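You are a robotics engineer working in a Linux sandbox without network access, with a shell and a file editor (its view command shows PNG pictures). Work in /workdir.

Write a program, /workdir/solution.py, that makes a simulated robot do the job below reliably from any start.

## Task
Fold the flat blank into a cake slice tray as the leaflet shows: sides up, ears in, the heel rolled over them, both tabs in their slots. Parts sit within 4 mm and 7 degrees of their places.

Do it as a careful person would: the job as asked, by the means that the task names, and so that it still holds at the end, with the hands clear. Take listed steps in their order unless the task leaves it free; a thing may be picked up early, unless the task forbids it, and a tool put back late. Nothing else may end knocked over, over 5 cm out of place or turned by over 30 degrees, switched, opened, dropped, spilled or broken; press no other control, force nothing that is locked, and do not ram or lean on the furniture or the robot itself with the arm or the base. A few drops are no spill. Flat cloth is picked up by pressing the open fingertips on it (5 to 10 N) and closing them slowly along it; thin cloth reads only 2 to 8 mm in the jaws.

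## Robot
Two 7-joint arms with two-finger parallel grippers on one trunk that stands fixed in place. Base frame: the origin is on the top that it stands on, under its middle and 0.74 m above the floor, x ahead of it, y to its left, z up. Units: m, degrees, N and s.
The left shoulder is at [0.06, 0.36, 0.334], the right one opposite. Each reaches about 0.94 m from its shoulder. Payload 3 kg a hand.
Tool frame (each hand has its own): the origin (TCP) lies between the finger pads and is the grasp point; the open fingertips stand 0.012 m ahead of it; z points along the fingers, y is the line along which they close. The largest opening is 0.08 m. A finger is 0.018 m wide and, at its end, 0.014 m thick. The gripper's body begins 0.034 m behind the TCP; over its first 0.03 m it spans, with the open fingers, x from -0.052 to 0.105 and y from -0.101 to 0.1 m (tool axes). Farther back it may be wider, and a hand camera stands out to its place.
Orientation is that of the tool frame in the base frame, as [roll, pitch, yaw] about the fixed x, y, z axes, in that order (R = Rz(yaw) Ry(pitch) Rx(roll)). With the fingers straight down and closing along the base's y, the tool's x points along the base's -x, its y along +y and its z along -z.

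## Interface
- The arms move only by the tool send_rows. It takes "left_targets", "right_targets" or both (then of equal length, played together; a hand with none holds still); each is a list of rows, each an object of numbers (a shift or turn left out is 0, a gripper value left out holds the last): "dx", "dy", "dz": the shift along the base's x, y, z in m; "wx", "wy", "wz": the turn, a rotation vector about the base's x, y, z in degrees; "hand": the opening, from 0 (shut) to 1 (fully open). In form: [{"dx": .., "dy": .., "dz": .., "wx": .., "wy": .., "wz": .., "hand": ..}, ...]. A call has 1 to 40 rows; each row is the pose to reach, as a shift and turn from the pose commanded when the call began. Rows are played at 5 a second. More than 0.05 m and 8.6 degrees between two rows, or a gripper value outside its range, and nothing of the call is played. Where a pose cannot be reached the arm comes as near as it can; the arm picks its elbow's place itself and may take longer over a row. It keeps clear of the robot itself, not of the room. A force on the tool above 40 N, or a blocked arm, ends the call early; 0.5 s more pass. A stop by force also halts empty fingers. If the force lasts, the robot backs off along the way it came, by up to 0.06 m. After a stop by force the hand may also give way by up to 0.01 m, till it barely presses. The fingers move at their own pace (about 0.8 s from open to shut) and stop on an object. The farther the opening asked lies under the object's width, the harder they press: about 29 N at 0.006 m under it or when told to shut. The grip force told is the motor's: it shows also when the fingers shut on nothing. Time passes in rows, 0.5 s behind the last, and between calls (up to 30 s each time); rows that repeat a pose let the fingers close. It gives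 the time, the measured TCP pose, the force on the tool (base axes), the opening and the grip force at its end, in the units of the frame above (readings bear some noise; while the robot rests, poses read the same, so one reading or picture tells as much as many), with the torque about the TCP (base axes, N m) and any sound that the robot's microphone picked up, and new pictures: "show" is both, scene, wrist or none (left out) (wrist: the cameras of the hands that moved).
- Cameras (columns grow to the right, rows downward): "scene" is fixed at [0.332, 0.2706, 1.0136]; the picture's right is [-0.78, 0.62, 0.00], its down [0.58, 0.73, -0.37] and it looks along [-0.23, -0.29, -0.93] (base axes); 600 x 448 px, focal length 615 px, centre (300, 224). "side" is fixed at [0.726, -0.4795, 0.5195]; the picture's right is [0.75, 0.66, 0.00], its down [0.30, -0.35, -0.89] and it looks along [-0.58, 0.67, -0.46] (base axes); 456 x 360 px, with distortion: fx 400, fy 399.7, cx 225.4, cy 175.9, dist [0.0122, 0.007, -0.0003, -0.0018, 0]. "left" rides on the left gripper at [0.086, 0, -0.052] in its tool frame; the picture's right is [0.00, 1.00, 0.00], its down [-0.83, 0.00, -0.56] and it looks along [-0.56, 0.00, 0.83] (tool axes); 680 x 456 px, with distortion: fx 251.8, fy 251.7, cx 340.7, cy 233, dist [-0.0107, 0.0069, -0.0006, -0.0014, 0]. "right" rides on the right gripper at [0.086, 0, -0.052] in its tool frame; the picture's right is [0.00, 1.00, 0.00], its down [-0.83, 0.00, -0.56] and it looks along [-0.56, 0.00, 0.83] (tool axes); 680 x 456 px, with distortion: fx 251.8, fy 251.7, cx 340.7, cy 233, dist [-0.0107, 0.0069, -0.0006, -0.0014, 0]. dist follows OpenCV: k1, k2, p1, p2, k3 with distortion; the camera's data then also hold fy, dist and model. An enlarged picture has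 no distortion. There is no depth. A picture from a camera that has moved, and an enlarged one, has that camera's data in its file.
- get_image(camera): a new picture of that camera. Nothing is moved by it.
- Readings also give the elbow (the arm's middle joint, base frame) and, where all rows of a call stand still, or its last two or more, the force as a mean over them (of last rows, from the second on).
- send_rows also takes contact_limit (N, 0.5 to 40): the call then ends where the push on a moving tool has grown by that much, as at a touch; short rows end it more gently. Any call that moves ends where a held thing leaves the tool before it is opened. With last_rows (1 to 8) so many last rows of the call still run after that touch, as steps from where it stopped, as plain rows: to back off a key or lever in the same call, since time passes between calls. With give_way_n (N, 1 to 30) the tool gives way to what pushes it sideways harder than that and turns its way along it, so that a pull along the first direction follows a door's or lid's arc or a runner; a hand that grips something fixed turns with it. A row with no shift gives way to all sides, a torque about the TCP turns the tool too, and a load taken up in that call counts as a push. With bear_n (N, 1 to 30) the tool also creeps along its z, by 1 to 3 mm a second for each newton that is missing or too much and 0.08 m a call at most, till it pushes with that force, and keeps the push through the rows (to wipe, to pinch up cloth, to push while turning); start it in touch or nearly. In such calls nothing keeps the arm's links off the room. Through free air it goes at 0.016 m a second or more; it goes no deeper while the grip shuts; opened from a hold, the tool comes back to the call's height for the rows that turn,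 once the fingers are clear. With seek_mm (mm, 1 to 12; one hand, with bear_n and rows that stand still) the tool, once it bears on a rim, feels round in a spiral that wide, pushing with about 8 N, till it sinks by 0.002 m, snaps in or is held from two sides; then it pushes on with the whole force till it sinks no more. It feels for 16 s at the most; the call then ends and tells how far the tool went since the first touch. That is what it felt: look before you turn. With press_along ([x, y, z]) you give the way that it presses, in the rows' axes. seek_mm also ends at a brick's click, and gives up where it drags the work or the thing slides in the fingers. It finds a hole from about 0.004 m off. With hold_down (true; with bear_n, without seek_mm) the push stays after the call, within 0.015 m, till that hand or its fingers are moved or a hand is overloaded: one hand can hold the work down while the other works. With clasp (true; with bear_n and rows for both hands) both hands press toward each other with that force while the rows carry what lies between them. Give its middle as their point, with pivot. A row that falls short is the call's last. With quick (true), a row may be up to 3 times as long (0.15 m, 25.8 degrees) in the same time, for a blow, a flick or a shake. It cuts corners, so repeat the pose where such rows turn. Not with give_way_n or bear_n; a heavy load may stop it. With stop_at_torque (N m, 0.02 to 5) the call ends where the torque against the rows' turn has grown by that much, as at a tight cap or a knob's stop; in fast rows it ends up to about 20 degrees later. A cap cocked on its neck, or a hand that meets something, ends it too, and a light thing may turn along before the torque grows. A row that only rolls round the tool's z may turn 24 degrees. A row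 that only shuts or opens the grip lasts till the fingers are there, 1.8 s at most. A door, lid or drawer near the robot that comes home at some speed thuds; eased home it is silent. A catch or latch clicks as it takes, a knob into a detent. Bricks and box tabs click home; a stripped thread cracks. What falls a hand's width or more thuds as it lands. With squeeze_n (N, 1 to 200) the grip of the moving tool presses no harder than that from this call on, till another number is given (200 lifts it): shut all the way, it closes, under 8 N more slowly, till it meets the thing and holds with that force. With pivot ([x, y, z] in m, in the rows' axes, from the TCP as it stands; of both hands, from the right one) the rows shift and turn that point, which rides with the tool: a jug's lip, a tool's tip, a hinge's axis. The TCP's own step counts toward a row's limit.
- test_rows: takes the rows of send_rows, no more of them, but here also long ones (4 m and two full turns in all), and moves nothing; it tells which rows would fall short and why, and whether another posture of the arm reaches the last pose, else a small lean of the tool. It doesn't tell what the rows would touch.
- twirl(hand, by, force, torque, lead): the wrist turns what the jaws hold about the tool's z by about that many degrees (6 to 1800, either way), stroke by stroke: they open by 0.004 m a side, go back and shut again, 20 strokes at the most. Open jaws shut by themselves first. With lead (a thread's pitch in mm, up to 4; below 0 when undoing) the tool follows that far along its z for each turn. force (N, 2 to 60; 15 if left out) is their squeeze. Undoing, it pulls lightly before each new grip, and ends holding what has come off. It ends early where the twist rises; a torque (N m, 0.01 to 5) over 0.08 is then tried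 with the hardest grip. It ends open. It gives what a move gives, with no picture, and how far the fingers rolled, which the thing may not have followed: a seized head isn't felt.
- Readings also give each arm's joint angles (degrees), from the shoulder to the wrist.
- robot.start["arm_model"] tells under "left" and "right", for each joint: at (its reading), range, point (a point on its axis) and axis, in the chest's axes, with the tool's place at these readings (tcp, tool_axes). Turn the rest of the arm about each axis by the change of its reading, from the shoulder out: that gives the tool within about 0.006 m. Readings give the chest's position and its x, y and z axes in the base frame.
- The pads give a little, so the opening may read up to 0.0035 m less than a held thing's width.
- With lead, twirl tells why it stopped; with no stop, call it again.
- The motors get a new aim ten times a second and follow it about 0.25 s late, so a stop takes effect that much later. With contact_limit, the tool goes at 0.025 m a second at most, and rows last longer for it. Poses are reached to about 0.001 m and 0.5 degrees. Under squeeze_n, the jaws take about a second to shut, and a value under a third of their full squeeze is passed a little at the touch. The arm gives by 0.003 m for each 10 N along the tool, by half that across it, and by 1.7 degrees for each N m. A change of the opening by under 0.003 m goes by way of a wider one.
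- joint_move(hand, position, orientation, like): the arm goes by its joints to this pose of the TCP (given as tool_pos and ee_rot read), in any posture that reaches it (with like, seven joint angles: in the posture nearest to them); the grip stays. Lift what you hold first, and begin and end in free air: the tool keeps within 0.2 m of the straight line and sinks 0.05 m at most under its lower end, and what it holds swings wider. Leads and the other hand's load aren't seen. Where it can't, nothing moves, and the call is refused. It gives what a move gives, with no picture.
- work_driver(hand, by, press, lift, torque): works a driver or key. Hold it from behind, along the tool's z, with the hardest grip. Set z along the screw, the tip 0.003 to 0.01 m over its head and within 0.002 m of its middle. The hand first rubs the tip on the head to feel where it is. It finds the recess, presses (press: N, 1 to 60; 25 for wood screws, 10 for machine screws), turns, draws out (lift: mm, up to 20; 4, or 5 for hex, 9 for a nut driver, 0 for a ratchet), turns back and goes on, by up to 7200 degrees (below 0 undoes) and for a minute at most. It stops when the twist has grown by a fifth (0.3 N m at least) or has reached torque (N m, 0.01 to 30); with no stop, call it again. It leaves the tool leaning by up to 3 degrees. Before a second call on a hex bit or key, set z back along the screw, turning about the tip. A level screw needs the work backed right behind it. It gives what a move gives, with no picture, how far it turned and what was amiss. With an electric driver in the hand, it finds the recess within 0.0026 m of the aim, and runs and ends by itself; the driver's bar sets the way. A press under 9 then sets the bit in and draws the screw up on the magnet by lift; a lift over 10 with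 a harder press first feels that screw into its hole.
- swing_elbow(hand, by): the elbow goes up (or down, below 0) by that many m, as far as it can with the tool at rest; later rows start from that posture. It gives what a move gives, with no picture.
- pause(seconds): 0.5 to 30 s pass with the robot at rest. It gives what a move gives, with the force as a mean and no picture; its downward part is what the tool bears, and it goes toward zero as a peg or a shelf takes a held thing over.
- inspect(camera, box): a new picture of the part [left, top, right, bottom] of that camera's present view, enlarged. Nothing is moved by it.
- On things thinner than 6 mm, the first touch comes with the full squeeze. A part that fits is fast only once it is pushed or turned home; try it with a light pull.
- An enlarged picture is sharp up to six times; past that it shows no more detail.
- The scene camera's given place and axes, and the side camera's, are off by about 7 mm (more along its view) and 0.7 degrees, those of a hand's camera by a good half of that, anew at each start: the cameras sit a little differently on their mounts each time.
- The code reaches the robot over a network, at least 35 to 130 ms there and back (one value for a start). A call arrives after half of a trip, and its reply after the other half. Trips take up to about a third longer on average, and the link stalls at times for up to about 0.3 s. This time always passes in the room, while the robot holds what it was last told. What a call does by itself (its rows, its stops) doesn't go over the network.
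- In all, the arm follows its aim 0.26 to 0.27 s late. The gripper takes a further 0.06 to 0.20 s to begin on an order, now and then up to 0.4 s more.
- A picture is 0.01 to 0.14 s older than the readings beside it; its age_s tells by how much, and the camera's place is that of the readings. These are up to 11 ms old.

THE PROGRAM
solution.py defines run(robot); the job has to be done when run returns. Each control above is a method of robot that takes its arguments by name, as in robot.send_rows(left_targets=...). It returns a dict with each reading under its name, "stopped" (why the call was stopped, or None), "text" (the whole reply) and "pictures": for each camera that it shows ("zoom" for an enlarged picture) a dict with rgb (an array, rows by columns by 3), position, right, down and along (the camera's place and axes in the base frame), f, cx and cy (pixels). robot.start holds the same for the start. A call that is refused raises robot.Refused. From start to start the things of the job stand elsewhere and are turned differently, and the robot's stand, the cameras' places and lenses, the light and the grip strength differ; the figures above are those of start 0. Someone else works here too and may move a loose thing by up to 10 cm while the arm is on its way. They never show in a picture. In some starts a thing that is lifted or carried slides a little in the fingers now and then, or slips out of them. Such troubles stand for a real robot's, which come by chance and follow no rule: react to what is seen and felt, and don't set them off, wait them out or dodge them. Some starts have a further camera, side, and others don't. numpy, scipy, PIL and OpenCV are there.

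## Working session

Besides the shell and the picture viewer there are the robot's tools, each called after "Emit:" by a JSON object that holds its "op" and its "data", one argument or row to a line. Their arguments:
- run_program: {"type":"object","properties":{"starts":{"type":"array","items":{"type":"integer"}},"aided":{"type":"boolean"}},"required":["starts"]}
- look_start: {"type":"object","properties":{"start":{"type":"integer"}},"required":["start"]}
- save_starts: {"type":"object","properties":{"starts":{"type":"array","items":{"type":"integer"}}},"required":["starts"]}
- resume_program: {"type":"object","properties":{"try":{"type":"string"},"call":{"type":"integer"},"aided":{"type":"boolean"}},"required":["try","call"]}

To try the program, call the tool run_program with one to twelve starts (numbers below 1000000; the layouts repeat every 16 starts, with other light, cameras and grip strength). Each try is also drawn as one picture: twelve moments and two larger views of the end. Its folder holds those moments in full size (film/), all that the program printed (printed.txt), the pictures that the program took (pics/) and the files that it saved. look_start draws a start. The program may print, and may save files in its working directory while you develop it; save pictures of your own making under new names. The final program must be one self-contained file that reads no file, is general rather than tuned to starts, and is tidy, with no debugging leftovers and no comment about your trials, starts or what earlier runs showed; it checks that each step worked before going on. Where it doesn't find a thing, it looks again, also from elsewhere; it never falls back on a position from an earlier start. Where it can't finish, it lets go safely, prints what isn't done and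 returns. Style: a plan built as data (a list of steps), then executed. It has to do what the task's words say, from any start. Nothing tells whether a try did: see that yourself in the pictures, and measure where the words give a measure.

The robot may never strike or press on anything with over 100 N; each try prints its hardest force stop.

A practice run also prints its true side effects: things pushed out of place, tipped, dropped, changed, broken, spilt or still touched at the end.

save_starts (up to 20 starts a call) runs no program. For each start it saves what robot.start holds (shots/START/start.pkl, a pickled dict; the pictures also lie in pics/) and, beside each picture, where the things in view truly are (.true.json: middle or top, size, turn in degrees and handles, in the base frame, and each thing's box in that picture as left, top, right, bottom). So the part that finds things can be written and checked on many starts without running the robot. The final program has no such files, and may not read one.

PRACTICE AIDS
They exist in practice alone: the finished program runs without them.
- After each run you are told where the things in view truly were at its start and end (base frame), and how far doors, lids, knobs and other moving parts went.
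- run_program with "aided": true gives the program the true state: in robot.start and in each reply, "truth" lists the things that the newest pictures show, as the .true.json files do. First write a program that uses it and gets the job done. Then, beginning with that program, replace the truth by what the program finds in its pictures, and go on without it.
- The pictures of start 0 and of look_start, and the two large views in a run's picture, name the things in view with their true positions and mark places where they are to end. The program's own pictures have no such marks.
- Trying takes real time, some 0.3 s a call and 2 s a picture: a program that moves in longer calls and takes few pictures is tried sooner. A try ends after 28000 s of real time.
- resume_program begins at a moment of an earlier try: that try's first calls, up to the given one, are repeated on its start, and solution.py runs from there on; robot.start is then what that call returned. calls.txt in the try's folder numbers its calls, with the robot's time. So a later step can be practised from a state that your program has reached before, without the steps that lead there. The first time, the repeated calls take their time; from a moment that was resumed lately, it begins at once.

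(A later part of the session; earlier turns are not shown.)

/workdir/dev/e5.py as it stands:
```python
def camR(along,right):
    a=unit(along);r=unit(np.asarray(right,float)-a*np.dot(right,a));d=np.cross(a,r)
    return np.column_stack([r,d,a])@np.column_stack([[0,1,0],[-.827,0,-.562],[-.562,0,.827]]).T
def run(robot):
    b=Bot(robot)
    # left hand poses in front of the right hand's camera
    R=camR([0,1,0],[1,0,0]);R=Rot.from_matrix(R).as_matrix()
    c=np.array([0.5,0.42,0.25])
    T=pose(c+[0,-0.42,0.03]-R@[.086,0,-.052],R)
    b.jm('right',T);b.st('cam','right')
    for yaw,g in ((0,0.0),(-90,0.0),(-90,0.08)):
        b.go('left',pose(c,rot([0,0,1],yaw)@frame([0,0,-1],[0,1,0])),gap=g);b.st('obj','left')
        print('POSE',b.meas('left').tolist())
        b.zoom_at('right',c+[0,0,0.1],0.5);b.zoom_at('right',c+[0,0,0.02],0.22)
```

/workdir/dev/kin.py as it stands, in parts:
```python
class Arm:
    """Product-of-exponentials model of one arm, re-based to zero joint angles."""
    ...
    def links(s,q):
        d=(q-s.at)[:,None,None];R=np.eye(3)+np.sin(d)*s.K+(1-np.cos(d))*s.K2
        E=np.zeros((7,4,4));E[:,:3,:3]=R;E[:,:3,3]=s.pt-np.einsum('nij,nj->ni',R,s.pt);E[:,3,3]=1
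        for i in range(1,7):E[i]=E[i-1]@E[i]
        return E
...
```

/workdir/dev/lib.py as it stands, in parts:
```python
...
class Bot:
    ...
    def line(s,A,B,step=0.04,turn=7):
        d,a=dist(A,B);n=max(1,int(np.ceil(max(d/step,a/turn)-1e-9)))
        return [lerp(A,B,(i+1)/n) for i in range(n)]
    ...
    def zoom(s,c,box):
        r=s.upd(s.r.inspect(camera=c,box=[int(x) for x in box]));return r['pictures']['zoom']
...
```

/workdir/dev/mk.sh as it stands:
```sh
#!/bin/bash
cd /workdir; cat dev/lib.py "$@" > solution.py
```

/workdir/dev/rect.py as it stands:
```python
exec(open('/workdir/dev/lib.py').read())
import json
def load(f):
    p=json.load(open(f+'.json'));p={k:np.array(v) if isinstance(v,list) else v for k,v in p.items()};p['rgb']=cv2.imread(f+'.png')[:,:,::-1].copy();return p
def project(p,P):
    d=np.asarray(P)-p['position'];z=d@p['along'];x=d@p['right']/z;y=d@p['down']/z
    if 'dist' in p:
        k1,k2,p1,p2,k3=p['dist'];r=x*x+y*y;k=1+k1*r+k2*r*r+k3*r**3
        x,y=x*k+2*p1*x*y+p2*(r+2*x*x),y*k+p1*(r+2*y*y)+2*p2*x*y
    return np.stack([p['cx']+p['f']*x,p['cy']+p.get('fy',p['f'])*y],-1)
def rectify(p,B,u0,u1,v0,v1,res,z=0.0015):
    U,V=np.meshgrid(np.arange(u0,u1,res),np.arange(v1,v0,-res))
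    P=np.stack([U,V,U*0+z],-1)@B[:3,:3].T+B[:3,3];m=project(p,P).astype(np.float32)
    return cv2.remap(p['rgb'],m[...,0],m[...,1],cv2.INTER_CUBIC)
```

Emit:
{"op": "run_program", "data": {
  "starts": [10]
}}

```text
start 10: the program crashed; ended at 0 s after 1 calls; force stops 0; side effects: none; picture: runs/010_start10/film.png
truly, at the start (base frame, m): cake slice blank middle [0.233, 0.068, 0.001], turned -151.0 degrees; cake slice blank left side middle [0.289, 0.086, 0.001], turned to -0.0 degrees (shut 90.0, open 0.0); cake slice blank left ear middle [0.266, 0.197, 0.001], turned to -0.0 degrees (shut 107.0, open 0.0); letter k block middle [0.23, 0.58, 0.012], turned 98.0 degrees; cake slice blank right side middle [0.188, 0.031, 0.001], turned to -0.0 degrees (shut 90.0, open 0.0)
truly, at the end (base frame, m): cake slice blank middle [0.233, 0.068, 0.001], turned -151.0 degrees; cake slice blank left side middle [0.289, 0.086, 0.001], turned to -0.0 degrees (shut 90.0, open 0.0); cake slice blank left ear middle [0.266, 0.197, 0.001], turned to -0.0 degrees (shut 107.0, open 0.0); letter k block middle [0.23, 0.58, 0.012], turned 98.0 degrees; cake slice blank right side middle [0.188, 0.031, 0.001], turned to -0.0 degrees (shut 90.0, open 0.0)
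truly, parts that move: cake slice blank left side turns from 90 (shut) to 0 (open) degrees: -0 at the start, -0 to -0 on the way, -0 at the end; cake slice blank left ear turns from 107 (shut) to 0 (open) degrees: -0 at the start, -0 to -0 on the way, -0 at the end; cake slice blank right side turns from 90 (shut) to 0 (open) degrees: -0 at the start, -0 to -0 on the way, -0 at the end
Traceback (most recent call last):
  File "solution.py", line 102, in run
    b.jm('right',T);b.st('cam','right')
    ~~~~^^^^^^^^^^^
  File "solution.py", line 62, in jm
    r=s.upd(s.r.joint_move(hand=h,position=[float(x) for x in T[:3,3]],orientation=[float(x) for x in rpy(T)],**kw));s.cmd[h]=s.meas(h);return r
            ~~~~~~~~~~~~~~^^^^^^^^^^^^^^^^^^^^^^^^^^^^^^^^^^^^^^^^^^^^^^^^^^^^^^^^^^^^^^^^^^^^^^^^^^^^^^^^^^^^^^^^^
Refused: it found no way there; nothing moved
```

```bash
cd /workdir; sed -i "s/camR(\[0,1,0\],\[1,0,0\])/camR([0,1,0],[-1,0,0])/; s/b.jm('right',T)/b.go('right',T)/; s/\[0,-0.42,0.03\]/[0,-0.35,0.04]/" dev/e5.py; dev/mk.sh dev/e5.py; dev/dry.py 10
```

```text
end {'left': array([ -0., -11.,  -8., 144.,  -2.,  47., -96.]), 'right': array([  10.,   15.,   39.,  114.,   71.,   29., -103.])}
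```

Emit:
{"op": "run_program", "data": {
  "starts": [10],
  "aided": true
}}

```text
start 10: the program ran to its end; ended at 10 s after 10 calls; force stops 0; side effects: none; picture: runs/011_start10/film.png
truly, at the start (base frame, m): cake slice blank middle [0.233, 0.068, 0.001], turned -151.0 degrees; cake slice blank left side middle [0.289, 0.086, 0.001], turned to -0.0 degrees (shut 90.0, open 0.0); cake slice blank left ear middle [0.266, 0.197, 0.001], turned to -0.0 degrees (shut 107.0, open 0.0); letter k block middle [0.23, 0.58, 0.012], turned 98.0 degrees; cake slice blank right side middle [0.188, 0.031, 0.001], turned to -0.0 degrees (shut 90.0, open 0.0)
truly, at the end (base frame, m): cake slice blank middle [0.233, 0.068, 0.001], turned -151.0 degrees; letter k block middle [0.23, 0.58, 0.012], turned 98.0 degrees; cake slice blank left side middle [0.289, 0.086, 0.001], turned to -0.0 degrees (shut 90.0, open 0.0); cake slice blank left ear middle [0.266, 0.197, 0.001], turned to -0.0 degrees (shut 107.0, open 0.0); letter b block middle [0.22, 0.65, 0.012], turned 84.0 degrees
truly, parts that move: cake slice blank left side turns from 90 (shut) to 0 (open) degrees: -0 at the start, -0 to -0 on the way, -0 at the end; cake slice blank left ear turns from 107 (shut) to 0 (open) degrees: -0 at the start, -0 to -0 on the way, -0 at the end; cake slice blank right side turns from 90 (shut) to 0 (open) degrees: -0 at the start, -0 to -0 on the way, -0 at the end
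[1] cam r p [500.2 161.8 333. ] err [0.2 0.5 1.1] 0.1 F [-0.9  0.3  0.1] gap 80.2 0.1 q [  10   15   39  114   70   29 -102]
[2] obj l p [500.6 421.2 250.4] err [0.6 1.2 0.4] 0.1 F [-0.3 -0.6  0.9] gap 0.0 30.3 q [ -9 -11   1 144   0  47  -8]
POSE [[-0.9999984769132877, -1.2225093883505946e-16, -0.0017453283658983088, 0.5006], [-1.224644933904086e-16, 1.0, 1.2225093883505946e-16, 0.4212], [0.0017453283658983088, 1.224644933904086e-16, -0.9999984769132877, 0.2504], [0.0, 0.0, 0.0, 1.0]]
[5] obj l p [500.  420.2 250.5] err [0.  0.2 0.5] 0.2 F [ 0.6 -0.4 -0.3] gap 0.0 30.3 q [  0 -11  -8 144  -2  47 -96]
POSE [[0.0017453257076116783, 0.9999969591454639, -0.0017422795411466542, 0.5], [0.9999969538288952, -0.0017422795411464517, 0.0017483692204342816, 0.4202], [0.001745328365898309, -0.0017453257076118804, -0.9999969538288953, 0.2505], [0.0, 0.0, 0.0, 1.0]]
[8] obj l p [500.  420.3 250.4] err [0.  0.3 0.4] 0.1 F [-0.3 -0.7  0.2] gap 79.9 0.1 q [  0 -11  -8 144  -2  47 -96]
POSE [[2.2491668189093383e-16, 0.9999984769132877, -0.0017453283658983225, 0.5], [0.9999984769132877, 3.046171104584369e-06, 0.0017453257076118665, 0.4203], [0.001745328365898309, -0.00174532570761188, -0.9999969538288952, 0.2504], [0.0, 0.0, 0.0, 1.0]]
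```

```bash
cd /workdir; python3 - <<'EOF'
exec(open('/workdir/dev/rect.py').read())
import glob
fs=sorted(glob.glob('runs/011_start10/pics/*zoom.png'))
Ts=[np.array(eval(l[5:])) for l in open('runs/011_start10/printed.txt') if l.startswith('POSE')]
out=[]
for k,(i,ax) in enumerate(((0,0),(1,1))):
    T=Ts[i];res=0.0005
    U,V=np.meshgrid(np.arange(-0.16,0.16,res),np.arange(-0.30,0.04,res))
    P=np.zeros(U.shape+(3,));P[...,ax]=U;P[...,2]=V;P=P@T[:3,:3].T+T[:3,3];im=None
    for f in fs[2*i:2*i+2]:
        p=load(f[:-4]);m=project(p,P).astype(np.float32);r=cv2.remap(p['rgb'],m[...,0],m[...,1],cv2.INTER_CUBIC)
        k_=cv2.erode((r.sum(2)>0).astype(np.uint8),np.ones((5,5)))>0
        if im is None: im=r
        else: im[k_]=r[k_]
    im=im[:,:,::-1].copy()
    for u in range(-150,151,50): cv2.line(im,(2*(u+160),0),(2*(u+160),680),(255,0,0),1)
    for v in range(-300,1,50): cv2.line(im,(0,2*(v+300)),(640,2*(v+300)),(255,0,0),1)
    out.append(im)
cv2.imwrite('view/a.png',np.hstack(out))
EOF
```

```text
(no output)
```

View /workdir/view/a.png

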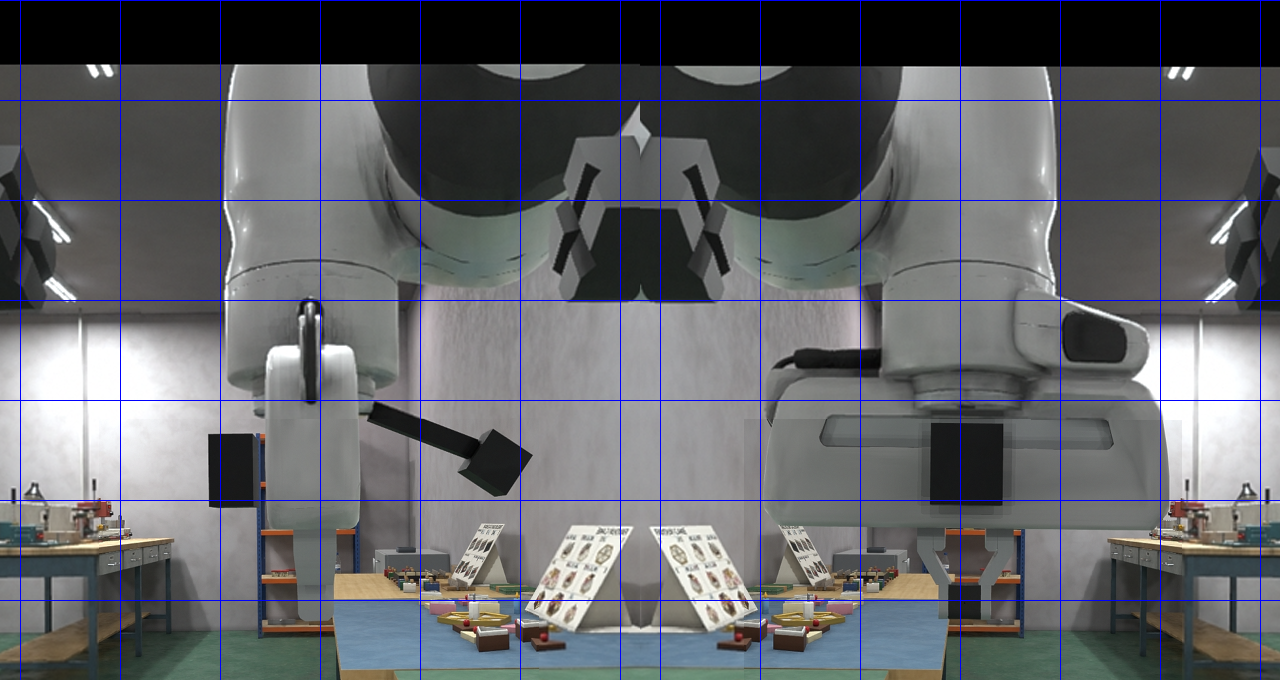

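```bash
cd /workdir
cat > dev/geo.py <<'EOF'
def chain(*caps):
    """Spheres (x, y, z, r) along capsules (a, b, r)."""
    out=[]
    for a,b,r in caps:
        a,b=np.array(a,float),np.array(b,float);n=int(np.ceil(np.linalg.norm(b-a)/(0.8*r)))+1
        out+=[[*p,r] for p in np.linspace(a,b,n)]
    return np.array(out)
def link_spheres(s):
    L={1:chain(((0,-.065,0),(0,.065,0),.06),((0,0,0),(0,0,.22),.06)),
       2:chain(((0,0,.22),(.0825,.03*s,.316),.06)),
       3:chain(((.0825,-.06,.316),(.0825,.06,.316),.055),((.0825,-.03*s,.316),(0,0,.42),.056)),
       4:chain(((0,0,.42),(0,.01*s,.48),.056),((0,.04*s,.52),(0,.08*s,.59),.038),((0,.085*s,.6),(0,.08*s,.7),.046)),
       5:chain(((0,0,.7),(0,.05*s,.7),.05),((0,0,.7),(-.088,0,.7),.048),((-.088,0,.675),(-.088,0,.76),.046))}
    return L
HAND=chain(((0,0,-.15),(0,0,-.135),.045),((0,-.07,-.128),(0,.07,-.128),.025),((0,-.082,-.056),(0,.082,-.056),.024),((0,-.08,-.09),(0,.08,-.09),.025),
           ((-.04,0,-.06),(-.04,0,-.072),.021),((.089,0,-.069),(.089,0,-.069),.02),((.03,0,-.094),(.07,0,-.077),.011))
POLE=chain(((0,0,.01),(0,0,.04),.05),((-.07,0,.095),(.04,0,.095),.028),((0,0,.1),(-.13,0,.85),.02))
class Body(Arm):
    def __init__(s,m,chest,side):
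        Arm.__init__(s,m,chest)
        E=s.links(np.zeros(7));sh=s.pt[0];P=[];I=[];R=[]
        for k,S in link_spheres(side).items():
            P.append((np.c_[S[:,:3]+sh,np.ones(len(S))]@np.linalg.inv(E[k]).T));I+=[k]*len(S);R.append(S[:,3])
        P.append(np.c_[HAND[:,:3],np.ones(len(HAND))]@s.T0.T);I+=[6]*len(HAND);R.append(HAND[:,3])
        s.P=np.vstack(P);s.I=np.array(I);s.R=np.concatenate(R)
        s.stand=chain(((sh[0]-.06,sh[1],.02),(sh[0]-.01,sh[1],.02),.095),((sh[0],sh[1],.08),(sh[0],sh[1],.3),.068))
    def spheres(s,q,gap=0.0):
        E=s.links(q);T=E[6]@s.T0;y=gap/2
        F=np.array([[0,k*(y+a),z,1] for k in(-1,1) for a,z in((.007,.002),(.013,-.02))])@T.T
        return np.vstack([np.c_[np.einsum('nij,nj->ni',E[s.I],s.P)[:,:3],s.R],np.c_[F[:,:3],[.011]*4]])
def apart(A,B):
    return (np.linalg.norm(A[:,None,:3]-B[None,:,:3],axis=2)-A[:,None,3]-B[None,:,3]).min()
EOF
python3 - <<'EOF'
exec(open('/workdir/dev/rect.py').read());exec(open('/workdir/dev/kin.py').read());exec(open('/workdir/dev/geo.py').read())
import pickle
ims=[]
for n,c in ((3,'side'),(6,'side'),(1,'side'),(6,'scene'),(4,'side'),(2,'scene')):
    s=pickle.load(open(f'shots/{n}/start.pkl','rb'));p=s['pictures'][c];im=cv2.resize(p['rgb'][:,:,::-1].copy(),(570,440));k=np.array([570/p['rgb'].shape[1],440/p['rgb'].shape[0]])
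    S=[POLE]
    for h,sd in (('left',-1),('right',1)):
        A=Body(s['arm_model'][h],np.array(s['chest position']),sd);S+=[A.spheres(A.at,0.08),A.stand]
    for j,X in enumerate(S):
      m=np.zeros(im.shape[:2],np.uint8)
      for x in X:
        z=(x[:3]-p['position'])@p['along']
        if z>0.15:
            u=project({a:b for a,b in p.items() if a!='dist'},x[:3])*k;cv2.circle(m,(int(u[0]),int(u[1])),int(x[3]*p['f']/z*k[0]),255,-1)
      cv2.drawContours(im,cv2.findContours(m,cv2.RETR_LIST,cv2.CHAIN_APPROX_NONE)[0],-1,[(0,255,255),(0,0,255),(0,0,160),(255,0,0),(160,0,0)][j],1)
    ims.append(im)
cv2.imwrite('view/a.png',np.vstack([np.hstack(ims[:3]),np.hstack(ims[3:])]))
EOF
```

```text
(no output)
```

View /workdir/view/a.png

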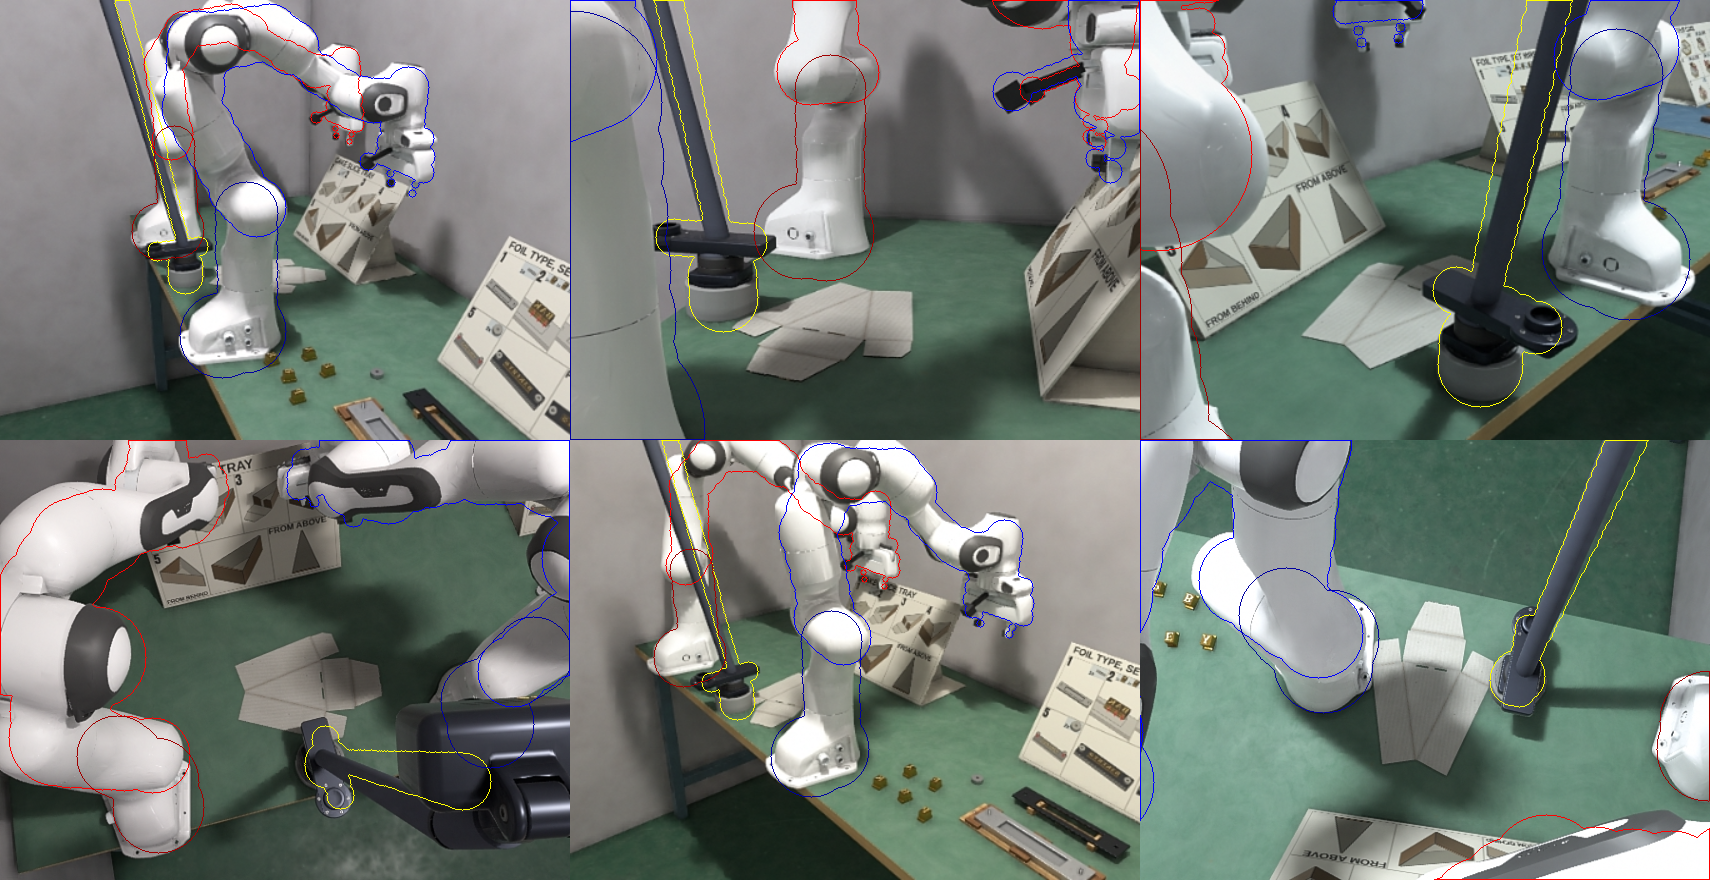

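```bash
cd /workdir; ls; ls dev runs; cat dev/lib.py
```

```text
dev
pics
runs
shots
solution.py
start0
view
dev:
dry.py
e1.py
e2.py
e3.py
e4.py
e5.py
geo.py
kin.py
lib.py
m.py
mk.sh
rect.py

runs:
002_start14
003_start10
004_start10
005_start10
006_start10
007_start12
008_start12
009_start12
010_start10
011_start10
import numpy as np, cv2
from scipy.spatial.transform import Rotation as Rot
np.set_printoptions(precision=4,suppress=True,linewidth=200)
HANDS=('left','right')
def unit(v):
    v=np.asarray(v,float); return v/np.linalg.norm(v)
def rot(axis,deg): return Rot.from_rotvec(unit(axis)*np.radians(deg)).as_matrix()
def pose(p,R=np.eye(3)):
    T=np.eye(4);T[:3,:3]=R;T[:3,3]=p;return T
def frame(z,y):
    z=unit(z);y=unit(np.asarray(y,float)-z*np.dot(y,z));return np.column_stack([np.cross(y,z),y,z])
def about(point,axis,deg):
    R=rot(axis,deg);point=np.asarray(point,float);return pose(point-R@point,R)
def shifted(T,d):
    T=T.copy();T[:3,3]+=d;return T
def lerp(A,B,s):
    w=Rot.from_matrix(B[:3,:3]@A[:3,:3].T).as_rotvec()
    return pose(A[:3,3]*(1-s)+B[:3,3]*s,Rot.from_rotvec(w*s).as_matrix()@A[:3,:3])
def dist(A,B):
    return np.linalg.norm(A[:3,3]-B[:3,3]),np.degrees(Rot.from_matrix(B[:3,:3]@A[:3,:3].T).magnitude())
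def rpy(T): return Rot.from_matrix(T[:3,:3]).as_euler('xyz',degrees=True)
class Bot:
    def __init__(s,robot):
        s.r=robot;s.last=dict(robot.start);s.cmd={h:s.meas(h) for h in HANDS};s.n=0
        s.grip={h:None for h in HANDS}
    def meas(s,h):
        return pose(s.last[h+'_tool_pos'],Rot.from_euler('xyz',s.last[h+'_ee_rot'],degrees=True).as_matrix())
    def upd(s,r):
        s.last.update(r);s.n+=1;return r
    def rows(s,h,Ts,gs):
        out=[];C=s.cmd[h]
        for T,g in zip(Ts,gs):
            d=T[:3,3]-C[:3,3];w=np.degrees(Rot.from_matrix(T[:3,:3]@C[:3,:3].T).as_rotvec())
            r=dict(dx=d[0],dy=d[1],dz=d[2],wx=w[0],wy=w[1],wz=w[2]);r={k:float(v) for k,v in r.items()}
            if g is not None:r['hand']=float(np.clip(g/0.08,0,1))
            out.append(r)
        return out
    def play(s,paths,gaps=None,**kw):
        gaps=gaps or {}
        n=max(len(v) for v in paths.values())
        paths={h:list(v)+[v[-1]]*(n-len(v)) for h,v in paths.items()}
        G={h:(list(gaps[h])+[gaps[h][-1]]*(n-len(gaps[h])) if isinstance(gaps.get(h),(list,np.ndarray)) else [gaps.get(h)]*n) for h in paths}
        for i in range(0,n,40):
            a={h+'_targets':s.rows(h,v[i:i+40],G[h][i:i+40]) for h,v in paths.items()}
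            r=s.upd(s.r.send_rows(**a,**kw))
            for h,v in paths.items(): s.cmd[h]=v[i:i+40][-1].copy()
            extra=[l for l in r['text'].split('\n') if not l.startswith(('left_','right_','time','chest','right joints','left joints','head pan','stops so far','stopped in'))]
            if extra or r['stopped']: print('   !',s.n,r['stopped'],extra)
            if r['stopped'] or 'bear_n' in kw:
                for h in paths: s.cmd[h]=s.meas(h)
            if r['stopped']: return r
        return r
    def line(s,A,B,step=0.04,turn=7):
        d,a=dist(A,B);n=max(1,int(np.ceil(max(d/step,a/turn)-1e-9)))
        return [lerp(A,B,(i+1)/n) for i in range(n)]
    def go(s,h,*Ts,gap=None,step=0.04,turn=7,**kw):
        P=[];A=s.cmd[h]
        for T in Ts: P+=s.line(A,T,step,turn);A=T
        return s.play({h:P},{h:gap},**kw)
    def jm(s,h,T,like=None):
        kw={} if like is None else dict(like=[float(x) for x in like])
        r=s.upd(s.r.joint_move(hand=h,position=[float(x) for x in T[:3,3]],orientation=[float(x) for x in rpy(T)],**kw));s.cmd[h]=s.meas(h);return r
    def pic(s,c):
        r=s.upd(s.r.get_image(camera=c));return r['pictures'][c]
    def zoom(s,c,box):
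        r=s.upd(s.r.inspect(camera=c,box=[int(x) for x in box]));return r['pictures']['zoom']
    def zoom_at(s,c,P,size=0.15):
        if c in HANDS:
            T=s.meas(c);pic=dict(s.r.start['pictures'][c]) if c in s.r.start.get('pictures',{}) else dict(f=252,cx=340,cy=230)
            pic.update(position=(T@[.086,0,-.052,1])[:3],right=T[:3,:3]@[0,1,0],down=T[:3,:3]@[-.827,0,-.562],along=T[:3,:3]@[-.562,0,.827]);W,H=680,456
        else:
            if not hasattr(s,'fixed'): s.fixed={}
            if c not in s.fixed: s.fixed[c]=s.r.start['pictures'][c] if c in s.r.start.get('pictures',{}) else s.pic(c)
            pic=s.fixed[c];H,W=pic['rgb'].shape[:2]
        d=np.asarray(P)[:3]-pic['position'];z=d@pic['along'];x=pic['cx']+pic['f']*(d@pic['right'])/z;y=pic['cy']+pic['f']*(d@pic['down'])/z
        w=min(size/2*pic['f']/z,W/2);hh=w*H/W
        x=np.clip(x,w,W-w);y=np.clip(y,hh,H-hh)
        return s.zoom(c,[x-w,y-hh,x+w,y+hh])
    def st(s,tag,h=None,B=None):
        for k in ([h] if h else HANDS):
            M=s.meas(k);e=(M[:3,3]-s.cmd[k][:3,3])*1000;F=np.array(s.last[k+'_ft_force']);p=M[:3,3]
            if B is not None: p=(np.linalg.inv(B)@M)[:3,3];F=B[:3,:3].T@F;e=B[:3,:3].T@e
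            print(f"[{s.n}] {tag} {k[0]} p",np.round(p*1000,1),'err',np.round(e,1),round(dist(M,s.cmd[k])[1],1),'F',np.round(F,1),'gap',round(s.last[k+'_finger_gap']*1000,1),s.last[k+'_grip_force'],'q',np.round(s.last[k+'_joint angles']).astype(int))
    def ang(s,tag='',cam='scene'):
        r=s.upd(s.r.get_image(camera=cam));o=[]
        for t in r.get('truth') or []:
            if t['name']=='cake slice blank':o.append(f"base {t['centre']} yaw {t['yaw']} tilt {t['tilt']}")
            elif 'now' in t and t['name'].startswith('cake'):o.append(f"{''.join(w[0] for w in t['name'][17:].split()).upper()}={t['now']}")
        print(f'[{s.n}] {tag}',' '.join(sorted(o)));return r
def true_blank(truth):
    t=[t for t in truth if t['name']=='cake slice blank'][0]
    R=rot([0,0,1],t['yaw']+90);return pose(np.array([*t['centre'][:2],0])-R@[0.0875,0,0],R)
```

```bash
cd /workdir; cat dev/kin.py dev/geo.py dev/dry.py dev/mk.sh dev/m.py dev/rect.py; cat dev/e5.py
```

```text
class Arm:
    """Product-of-exponentials model of one arm, re-based to zero joint angles."""
    def __init__(s,m,chest):
        s.at=np.radians(m['at']);s.lo,s.hi=np.radians(np.array(m['range']).T)
        s.pt=np.array(m['point'])+chest;s.ax=np.array([unit(a) for a in m['axis']])
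        s.T0=pose(np.array(m['tcp'])+chest,Rot.from_matrix(np.array(m['tool_axes']).T).as_matrix())
        s.K=np.array([[[0,-a[2],a[1]],[a[2],0,-a[0]],[-a[1],a[0],0]] for a in s.ax]);s.K2=s.K@s.K
    def links(s,q):
        d=(q-s.at)[:,None,None];R=np.eye(3)+np.sin(d)*s.K+(1-np.cos(d))*s.K2
        E=np.zeros((7,4,4));E[:,:3,:3]=R;E[:,:3,3]=s.pt-np.einsum('nij,nj->ni',R,s.pt);E[:,3,3]=1
        for i in range(1,7):E[i]=E[i-1]@E[i]
        return E
    def fk(s,q): return s.links(q)[6]@s.T0
    def jac(s,q):
        E=s.links(q);T=E[6]@s.T0
        a=np.einsum('nij,nj->ni',E[:,:3,:3],s.ax);p=np.einsum('nij,nj->ni',E[:,:3,:3],s.pt)+E[:,:3,3]
        return T,np.vstack([np.cross(a,T[:3,3]-p).T,a.T]),p,a
    def step(s,q,T,pull=0.0,ref=None,its=30):
        """Least-norm inverse kinematics from q; returns joints and the residual."""
        q=q.copy()
        for _ in range(its):
            C,J,_,_=s.jac(q)
            e=np.r_[T[:3,3]-C[:3,3],Rot.from_matrix(T[:3,:3]@C[:3,:3].T).as_rotvec()]
            P=J.T@np.linalg.inv(J@J.T+1e-5*np.eye(6));d=P@e
            if pull: d+=(np.eye(7)-P@J)@(pull*(ref-q))
            m=np.abs(d).max()
            if m>0.3:d*=0.3/m
            q=np.clip(q+d,s.lo,s.hi)
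            if m<1e-4:break
        C=s.fk(q);d,a=dist(C,T)
        return q,d+a/300
def chain(*caps):
    """Spheres (x, y, z, r) along capsules (a, b, r)."""
    out=[]
    for a,b,r in caps:
        a,b=np.array(a,float),np.array(b,float);n=int(np.ceil(np.linalg.norm(b-a)/(0.8*r)))+1
        out+=[[*p,r] for p in np.linspace(a,b,n)]
    return np.array(out)
def link_spheres(s):
    L={1:chain(((0,-.065,0),(0,.065,0),.06),((0,0,0),(0,0,.22),.06)),
       2:chain(((0,0,.22),(.0825,.03*s,.316),.06)),
       3:chain(((.0825,-.06,.316),(.0825,.06,.316),.055),((.0825,-.03*s,.316),(0,0,.42),.056)),
       4:chain(((0,0,.42),(0,.01*s,.48),.056),((0,.04*s,.52),(0,.08*s,.59),.038),((0,.085*s,.6),(0,.08*s,.7),.046)),
       5:chain(((0,0,.7),(0,.05*s,.7),.05),((0,0,.7),(-.088,0,.7),.048),((-.088,0,.675),(-.088,0,.76),.046))}
    return L
HAND=chain(((0,0,-.15),(0,0,-.135),.045),((0,-.07,-.128),(0,.07,-.128),.025),((0,-.082,-.056),(0,.082,-.056),.024),((0,-.08,-.09),(0,.08,-.09),.025),
           ((-.04,0,-.06),(-.04,0,-.072),.021),((.089,0,-.069),(.089,0,-.069),.02),((.03,0,-.094),(.07,0,-.077),.011))
POLE=chain(((0,0,.01),(0,0,.04),.05),((-.07,0,.095),(.04,0,.095),.028),((0,0,.1),(-.13,0,.85),.02))
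class Body(Arm):
    def __init__(s,m,chest,side):
        Arm.__init__(s,m,chest)
        E=s.links(np.zeros(7));sh=s.pt[0];P=[];I=[];R=[]
        for k,S in link_spheres(side).items():
            P.append((np.c_[S[:,:3]+sh,np.ones(len(S))]@np.linalg.inv(E[k]).T));I+=[k]*len(S);R.append(S[:,3])
        P.append(np.c_[HAND[:,:3],np.ones(len(HAND))]@s.T0.T);I+=[6]*len(HAND);R.append(HAND[:,3])
        s.P=np.vstack(P);s.I=np.array(I);s.R=np.concatenate(R)
        s.stand=chain(((sh[0]-.06,sh[1],.02),(sh[0]-.01,sh[1],.02),.095),((sh[0],sh[1],.08),(sh[0],sh[1],.3),.068))
    def spheres(s,q,gap=0.0):
        E=s.links(q);T=E[6]@s.T0;y=gap/2
        F=np.array([[0,k*(y+a),z,1] for k in(-1,1) for a,z in((.007,.002),(.013,-.02))])@T.T
        return np.vstack([np.c_[np.einsum('nij,nj->ni',E[s.I],s.P)[:,:3],s.R],np.c_[F[:,:3],[.011]*4]])
def apart(A,B):
    return (np.linalg.norm(A[:,None,:3]-B[None,:,:3],axis=2)-A[:,None,3]-B[None,:,3]).min()
#!/usr/bin/env python3
"""Kinematic dry run of solution.py on a saved start."""
import sys,pickle,json,io,contextlib
G={};exec(open('/workdir/dev/lib.py').read(),G);exec(open('/workdir/dev/kin.py').read(),G);globals().update({k:v for k,v in G.items() if not k.startswith('__')})
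class Fake:
    class Refused(Exception):pass
    def __init__(s,n):
        s.start=pickle.load(open(f'/workdir/shots/{n}/start.pkl','rb'))
        s.start['truth']=json.load(open(f'/workdir/shots/{n}/pics/000_scene.true.json'))['things']
        s.A={h:Arm(s.start['arm_model'][h],np.array(s.start['chest position'])) for h in HANDS}
        s.q={h:s.A[h].at.copy() for h in HANDS};s.cmd={h:s.A[h].fk(s.q[h]) for h in HANDS};s.gap={h:.08 for h in HANDS};s.n=0
    def reply(s):
        s.n+=1;r=dict(s.start);r['text']=''
        for h in HANDS:
            T=s.A[h].fk(s.q[h]);r[h+'_tool_pos']=list(T[:3,3]);r[h+'_ee_rot']=list(rpy(T));r[h+'_joint angles']=list(np.degrees(s.q[h]));r[h+'_finger_gap']=s.gap[h]
        r['pictures']=dict(r['pictures'],zoom=r['pictures']['scene']);return r
    def send_rows(s,**k):
        for h in HANDS:
            C=s.cmd[h].copy();worst=0;lim=99
            for r in k.get(h+'_targets',[]):
                T=pose(C[:3,3]+[r['dx'],r['dy'],r['dz']],Rot.from_rotvec(np.radians([r['wx'],r['wy'],r['wz']])).as_matrix()@C[:3,:3])
                s.q[h],e=s.A[h].step(s.q[h],T);s.cmd[h]=T;worst=max(worst,e)
                m=np.degrees(np.minimum(s.q[h]-s.A[h].lo,s.A[h].hi-s.q[h]));lim=min(lim,m.min())
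                if 'hand' in r:s.gap[h]=r['hand']*.08
            if worst>1e-3 or lim<4: print('DRY',s.n+1,h,'err',round(worst,4),'margin',round(lim,1),np.degrees(s.q[h]).round(),file=sys.stderr)
        return s.reply()
    def __getattr__(s,k): return lambda **kw: s.reply()
if __name__=='__main__':
    g={};exec(open('/workdir/solution.py').read(),g)
    f=Fake(int(sys.argv[1]))
    if len(sys.argv)>2: g['run'](f)
    else:
        with contextlib.redirect_stdout(io.StringIO()): g['run'](f)
    print('end',{h:np.degrees(f.q[h]).round() for h in HANDS})
#!/bin/bash
cd /workdir; cat dev/lib.py "$@" > solution.py
#!/usr/bin/env python3
"""montage: m.py run-substring cols width idx...  (pictures of a run)"""
import sys,glob,cv2,numpy as np,os
runs=sorted(glob.glob('/workdir/runs/*'),key=os.path.getmtime)
run=runs[-1] if sys.argv[1]=='last' else [r for r in runs if os.path.basename(r).startswith(sys.argv[1])][-1]
cols=int(sys.argv[2]);W=int(sys.argv[3])
fs=sorted(glob.glob(run+'/pics/*.png'));fs=[f for f in fs if not os.path.basename(f).startswith('000')]
sel=sys.argv[4:]
if sel and sel[0]=='film': fs=sorted(glob.glob(run+'/film/*.png'));sel=sel[1:]
if sel and sel[0]=='own': fs=sorted(glob.glob(run+'/*.png')+glob.glob(run+'/*/own*.png'));fs=[f for f in fs if 'film' not in f];sel=sel[1:]
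if sel and not sel[0][0].isdigit() and sel[0][0] not in '-:': fs=[f for f in fs if sel[0] in os.path.basename(f)];sel=sel[1:]
if sel:
    o=[]
    for s in sel:
        o+=eval(f'fs[{s}]') if ':' in s else [fs[int(s)]]
    fs=o
print(run,[os.path.basename(f) for f in fs])
H=int(W*0.72);ims=[]
for f in fs:
    im=cv2.imread(f);k=min(W/im.shape[1],H/im.shape[0]);im=cv2.resize(im,None,fx=k,fy=k,interpolation=cv2.INTER_AREA if k<1 else cv2.INTER_CUBIC)
    o=np.zeros((H,W,3),np.uint8);o[:im.shape[0],:im.shape[1]]=im[:H,:W];cv2.putText(o,os.path.basename(f)[:-4],(3,14),0,0.5,(0,255,255),1);ims.append(o)
while len(ims)%cols: ims.append(np.zeros((H,W,3),np.uint8))
cv2.imwrite('/workdir/view/a.png',np.vstack([np.hstack(ims[i:i+cols]) for i in range(0,len(ims),cols)]))
exec(open('/workdir/dev/lib.py').read())
import json
def load(f):
    p=json.load(open(f+'.json'));p={k:np.array(v) if isinstance(v,list) else v for k,v in p.items()};p['rgb']=cv2.imread(f+'.png')[:,:,::-1].copy();return p
def project(p,P):
    d=np.asarray(P)-p['position'];z=d@p['along'];x=d@p['right']/z;y=d@p['down']/z
    if 'dist' in p:
        k1,k2,p1,p2,k3=p['dist'];r=x*x+y*y;k=1+k1*r+k2*r*r+k3*r**3
        x,y=x*k+2*p1*x*y+p2*(r+2*x*x),y*k+p1*(r+2*y*y)+2*p2*x*y
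    return np.stack([p['cx']+p['f']*x,p['cy']+p.get('fy',p['f'])*y],-1)
def rectify(p,B,u0,u1,v0,v1,res,z=0.0015):
    U,V=np.meshgrid(np.arange(u0,u1,res),np.arange(v1,v0,-res))
    P=np.stack([U,V,U*0+z],-1)@B[:3,:3].T+B[:3,3];m=project(p,P).astype(np.float32)
    return cv2.remap(p['rgb'],m[...,0],m[...,1],cv2.INTER_CUBIC)
def camR(along,right):
    a=unit(along);r=unit(np.asarray(right,float)-a*np.dot(right,a));d=np.cross(a,r)
    return np.column_stack([r,d,a])@np.column_stack([[0,1,0],[-.827,0,-.562],[-.562,0,.827]]).T
def run(robot):
    b=Bot(robot)
    # left hand poses in front of the right hand's camera
    R=camR([0,1,0],[-1,0,0]);R=Rot.from_matrix(R).as_matrix()
    c=np.array([0.5,0.42,0.25])
    T=pose(c+[0,-0.35,0.04]-R@[.086,0,-.052],R)
    b.go('right',T);b.st('cam','right')
    for yaw,g in ((0,0.0),(-90,0.0),(-90,0.08)):
        b.go('left',pose(c,rot([0,0,1],yaw)@frame([0,0,-1],[0,1,0])),gap=g);b.st('obj','left')
        print('POSE',b.meas('left').tolist())
        b.zoom_at('right',c+[0,0,0.1],0.5);b.zoom_at('right',c+[0,0,0.02],0.22)
```

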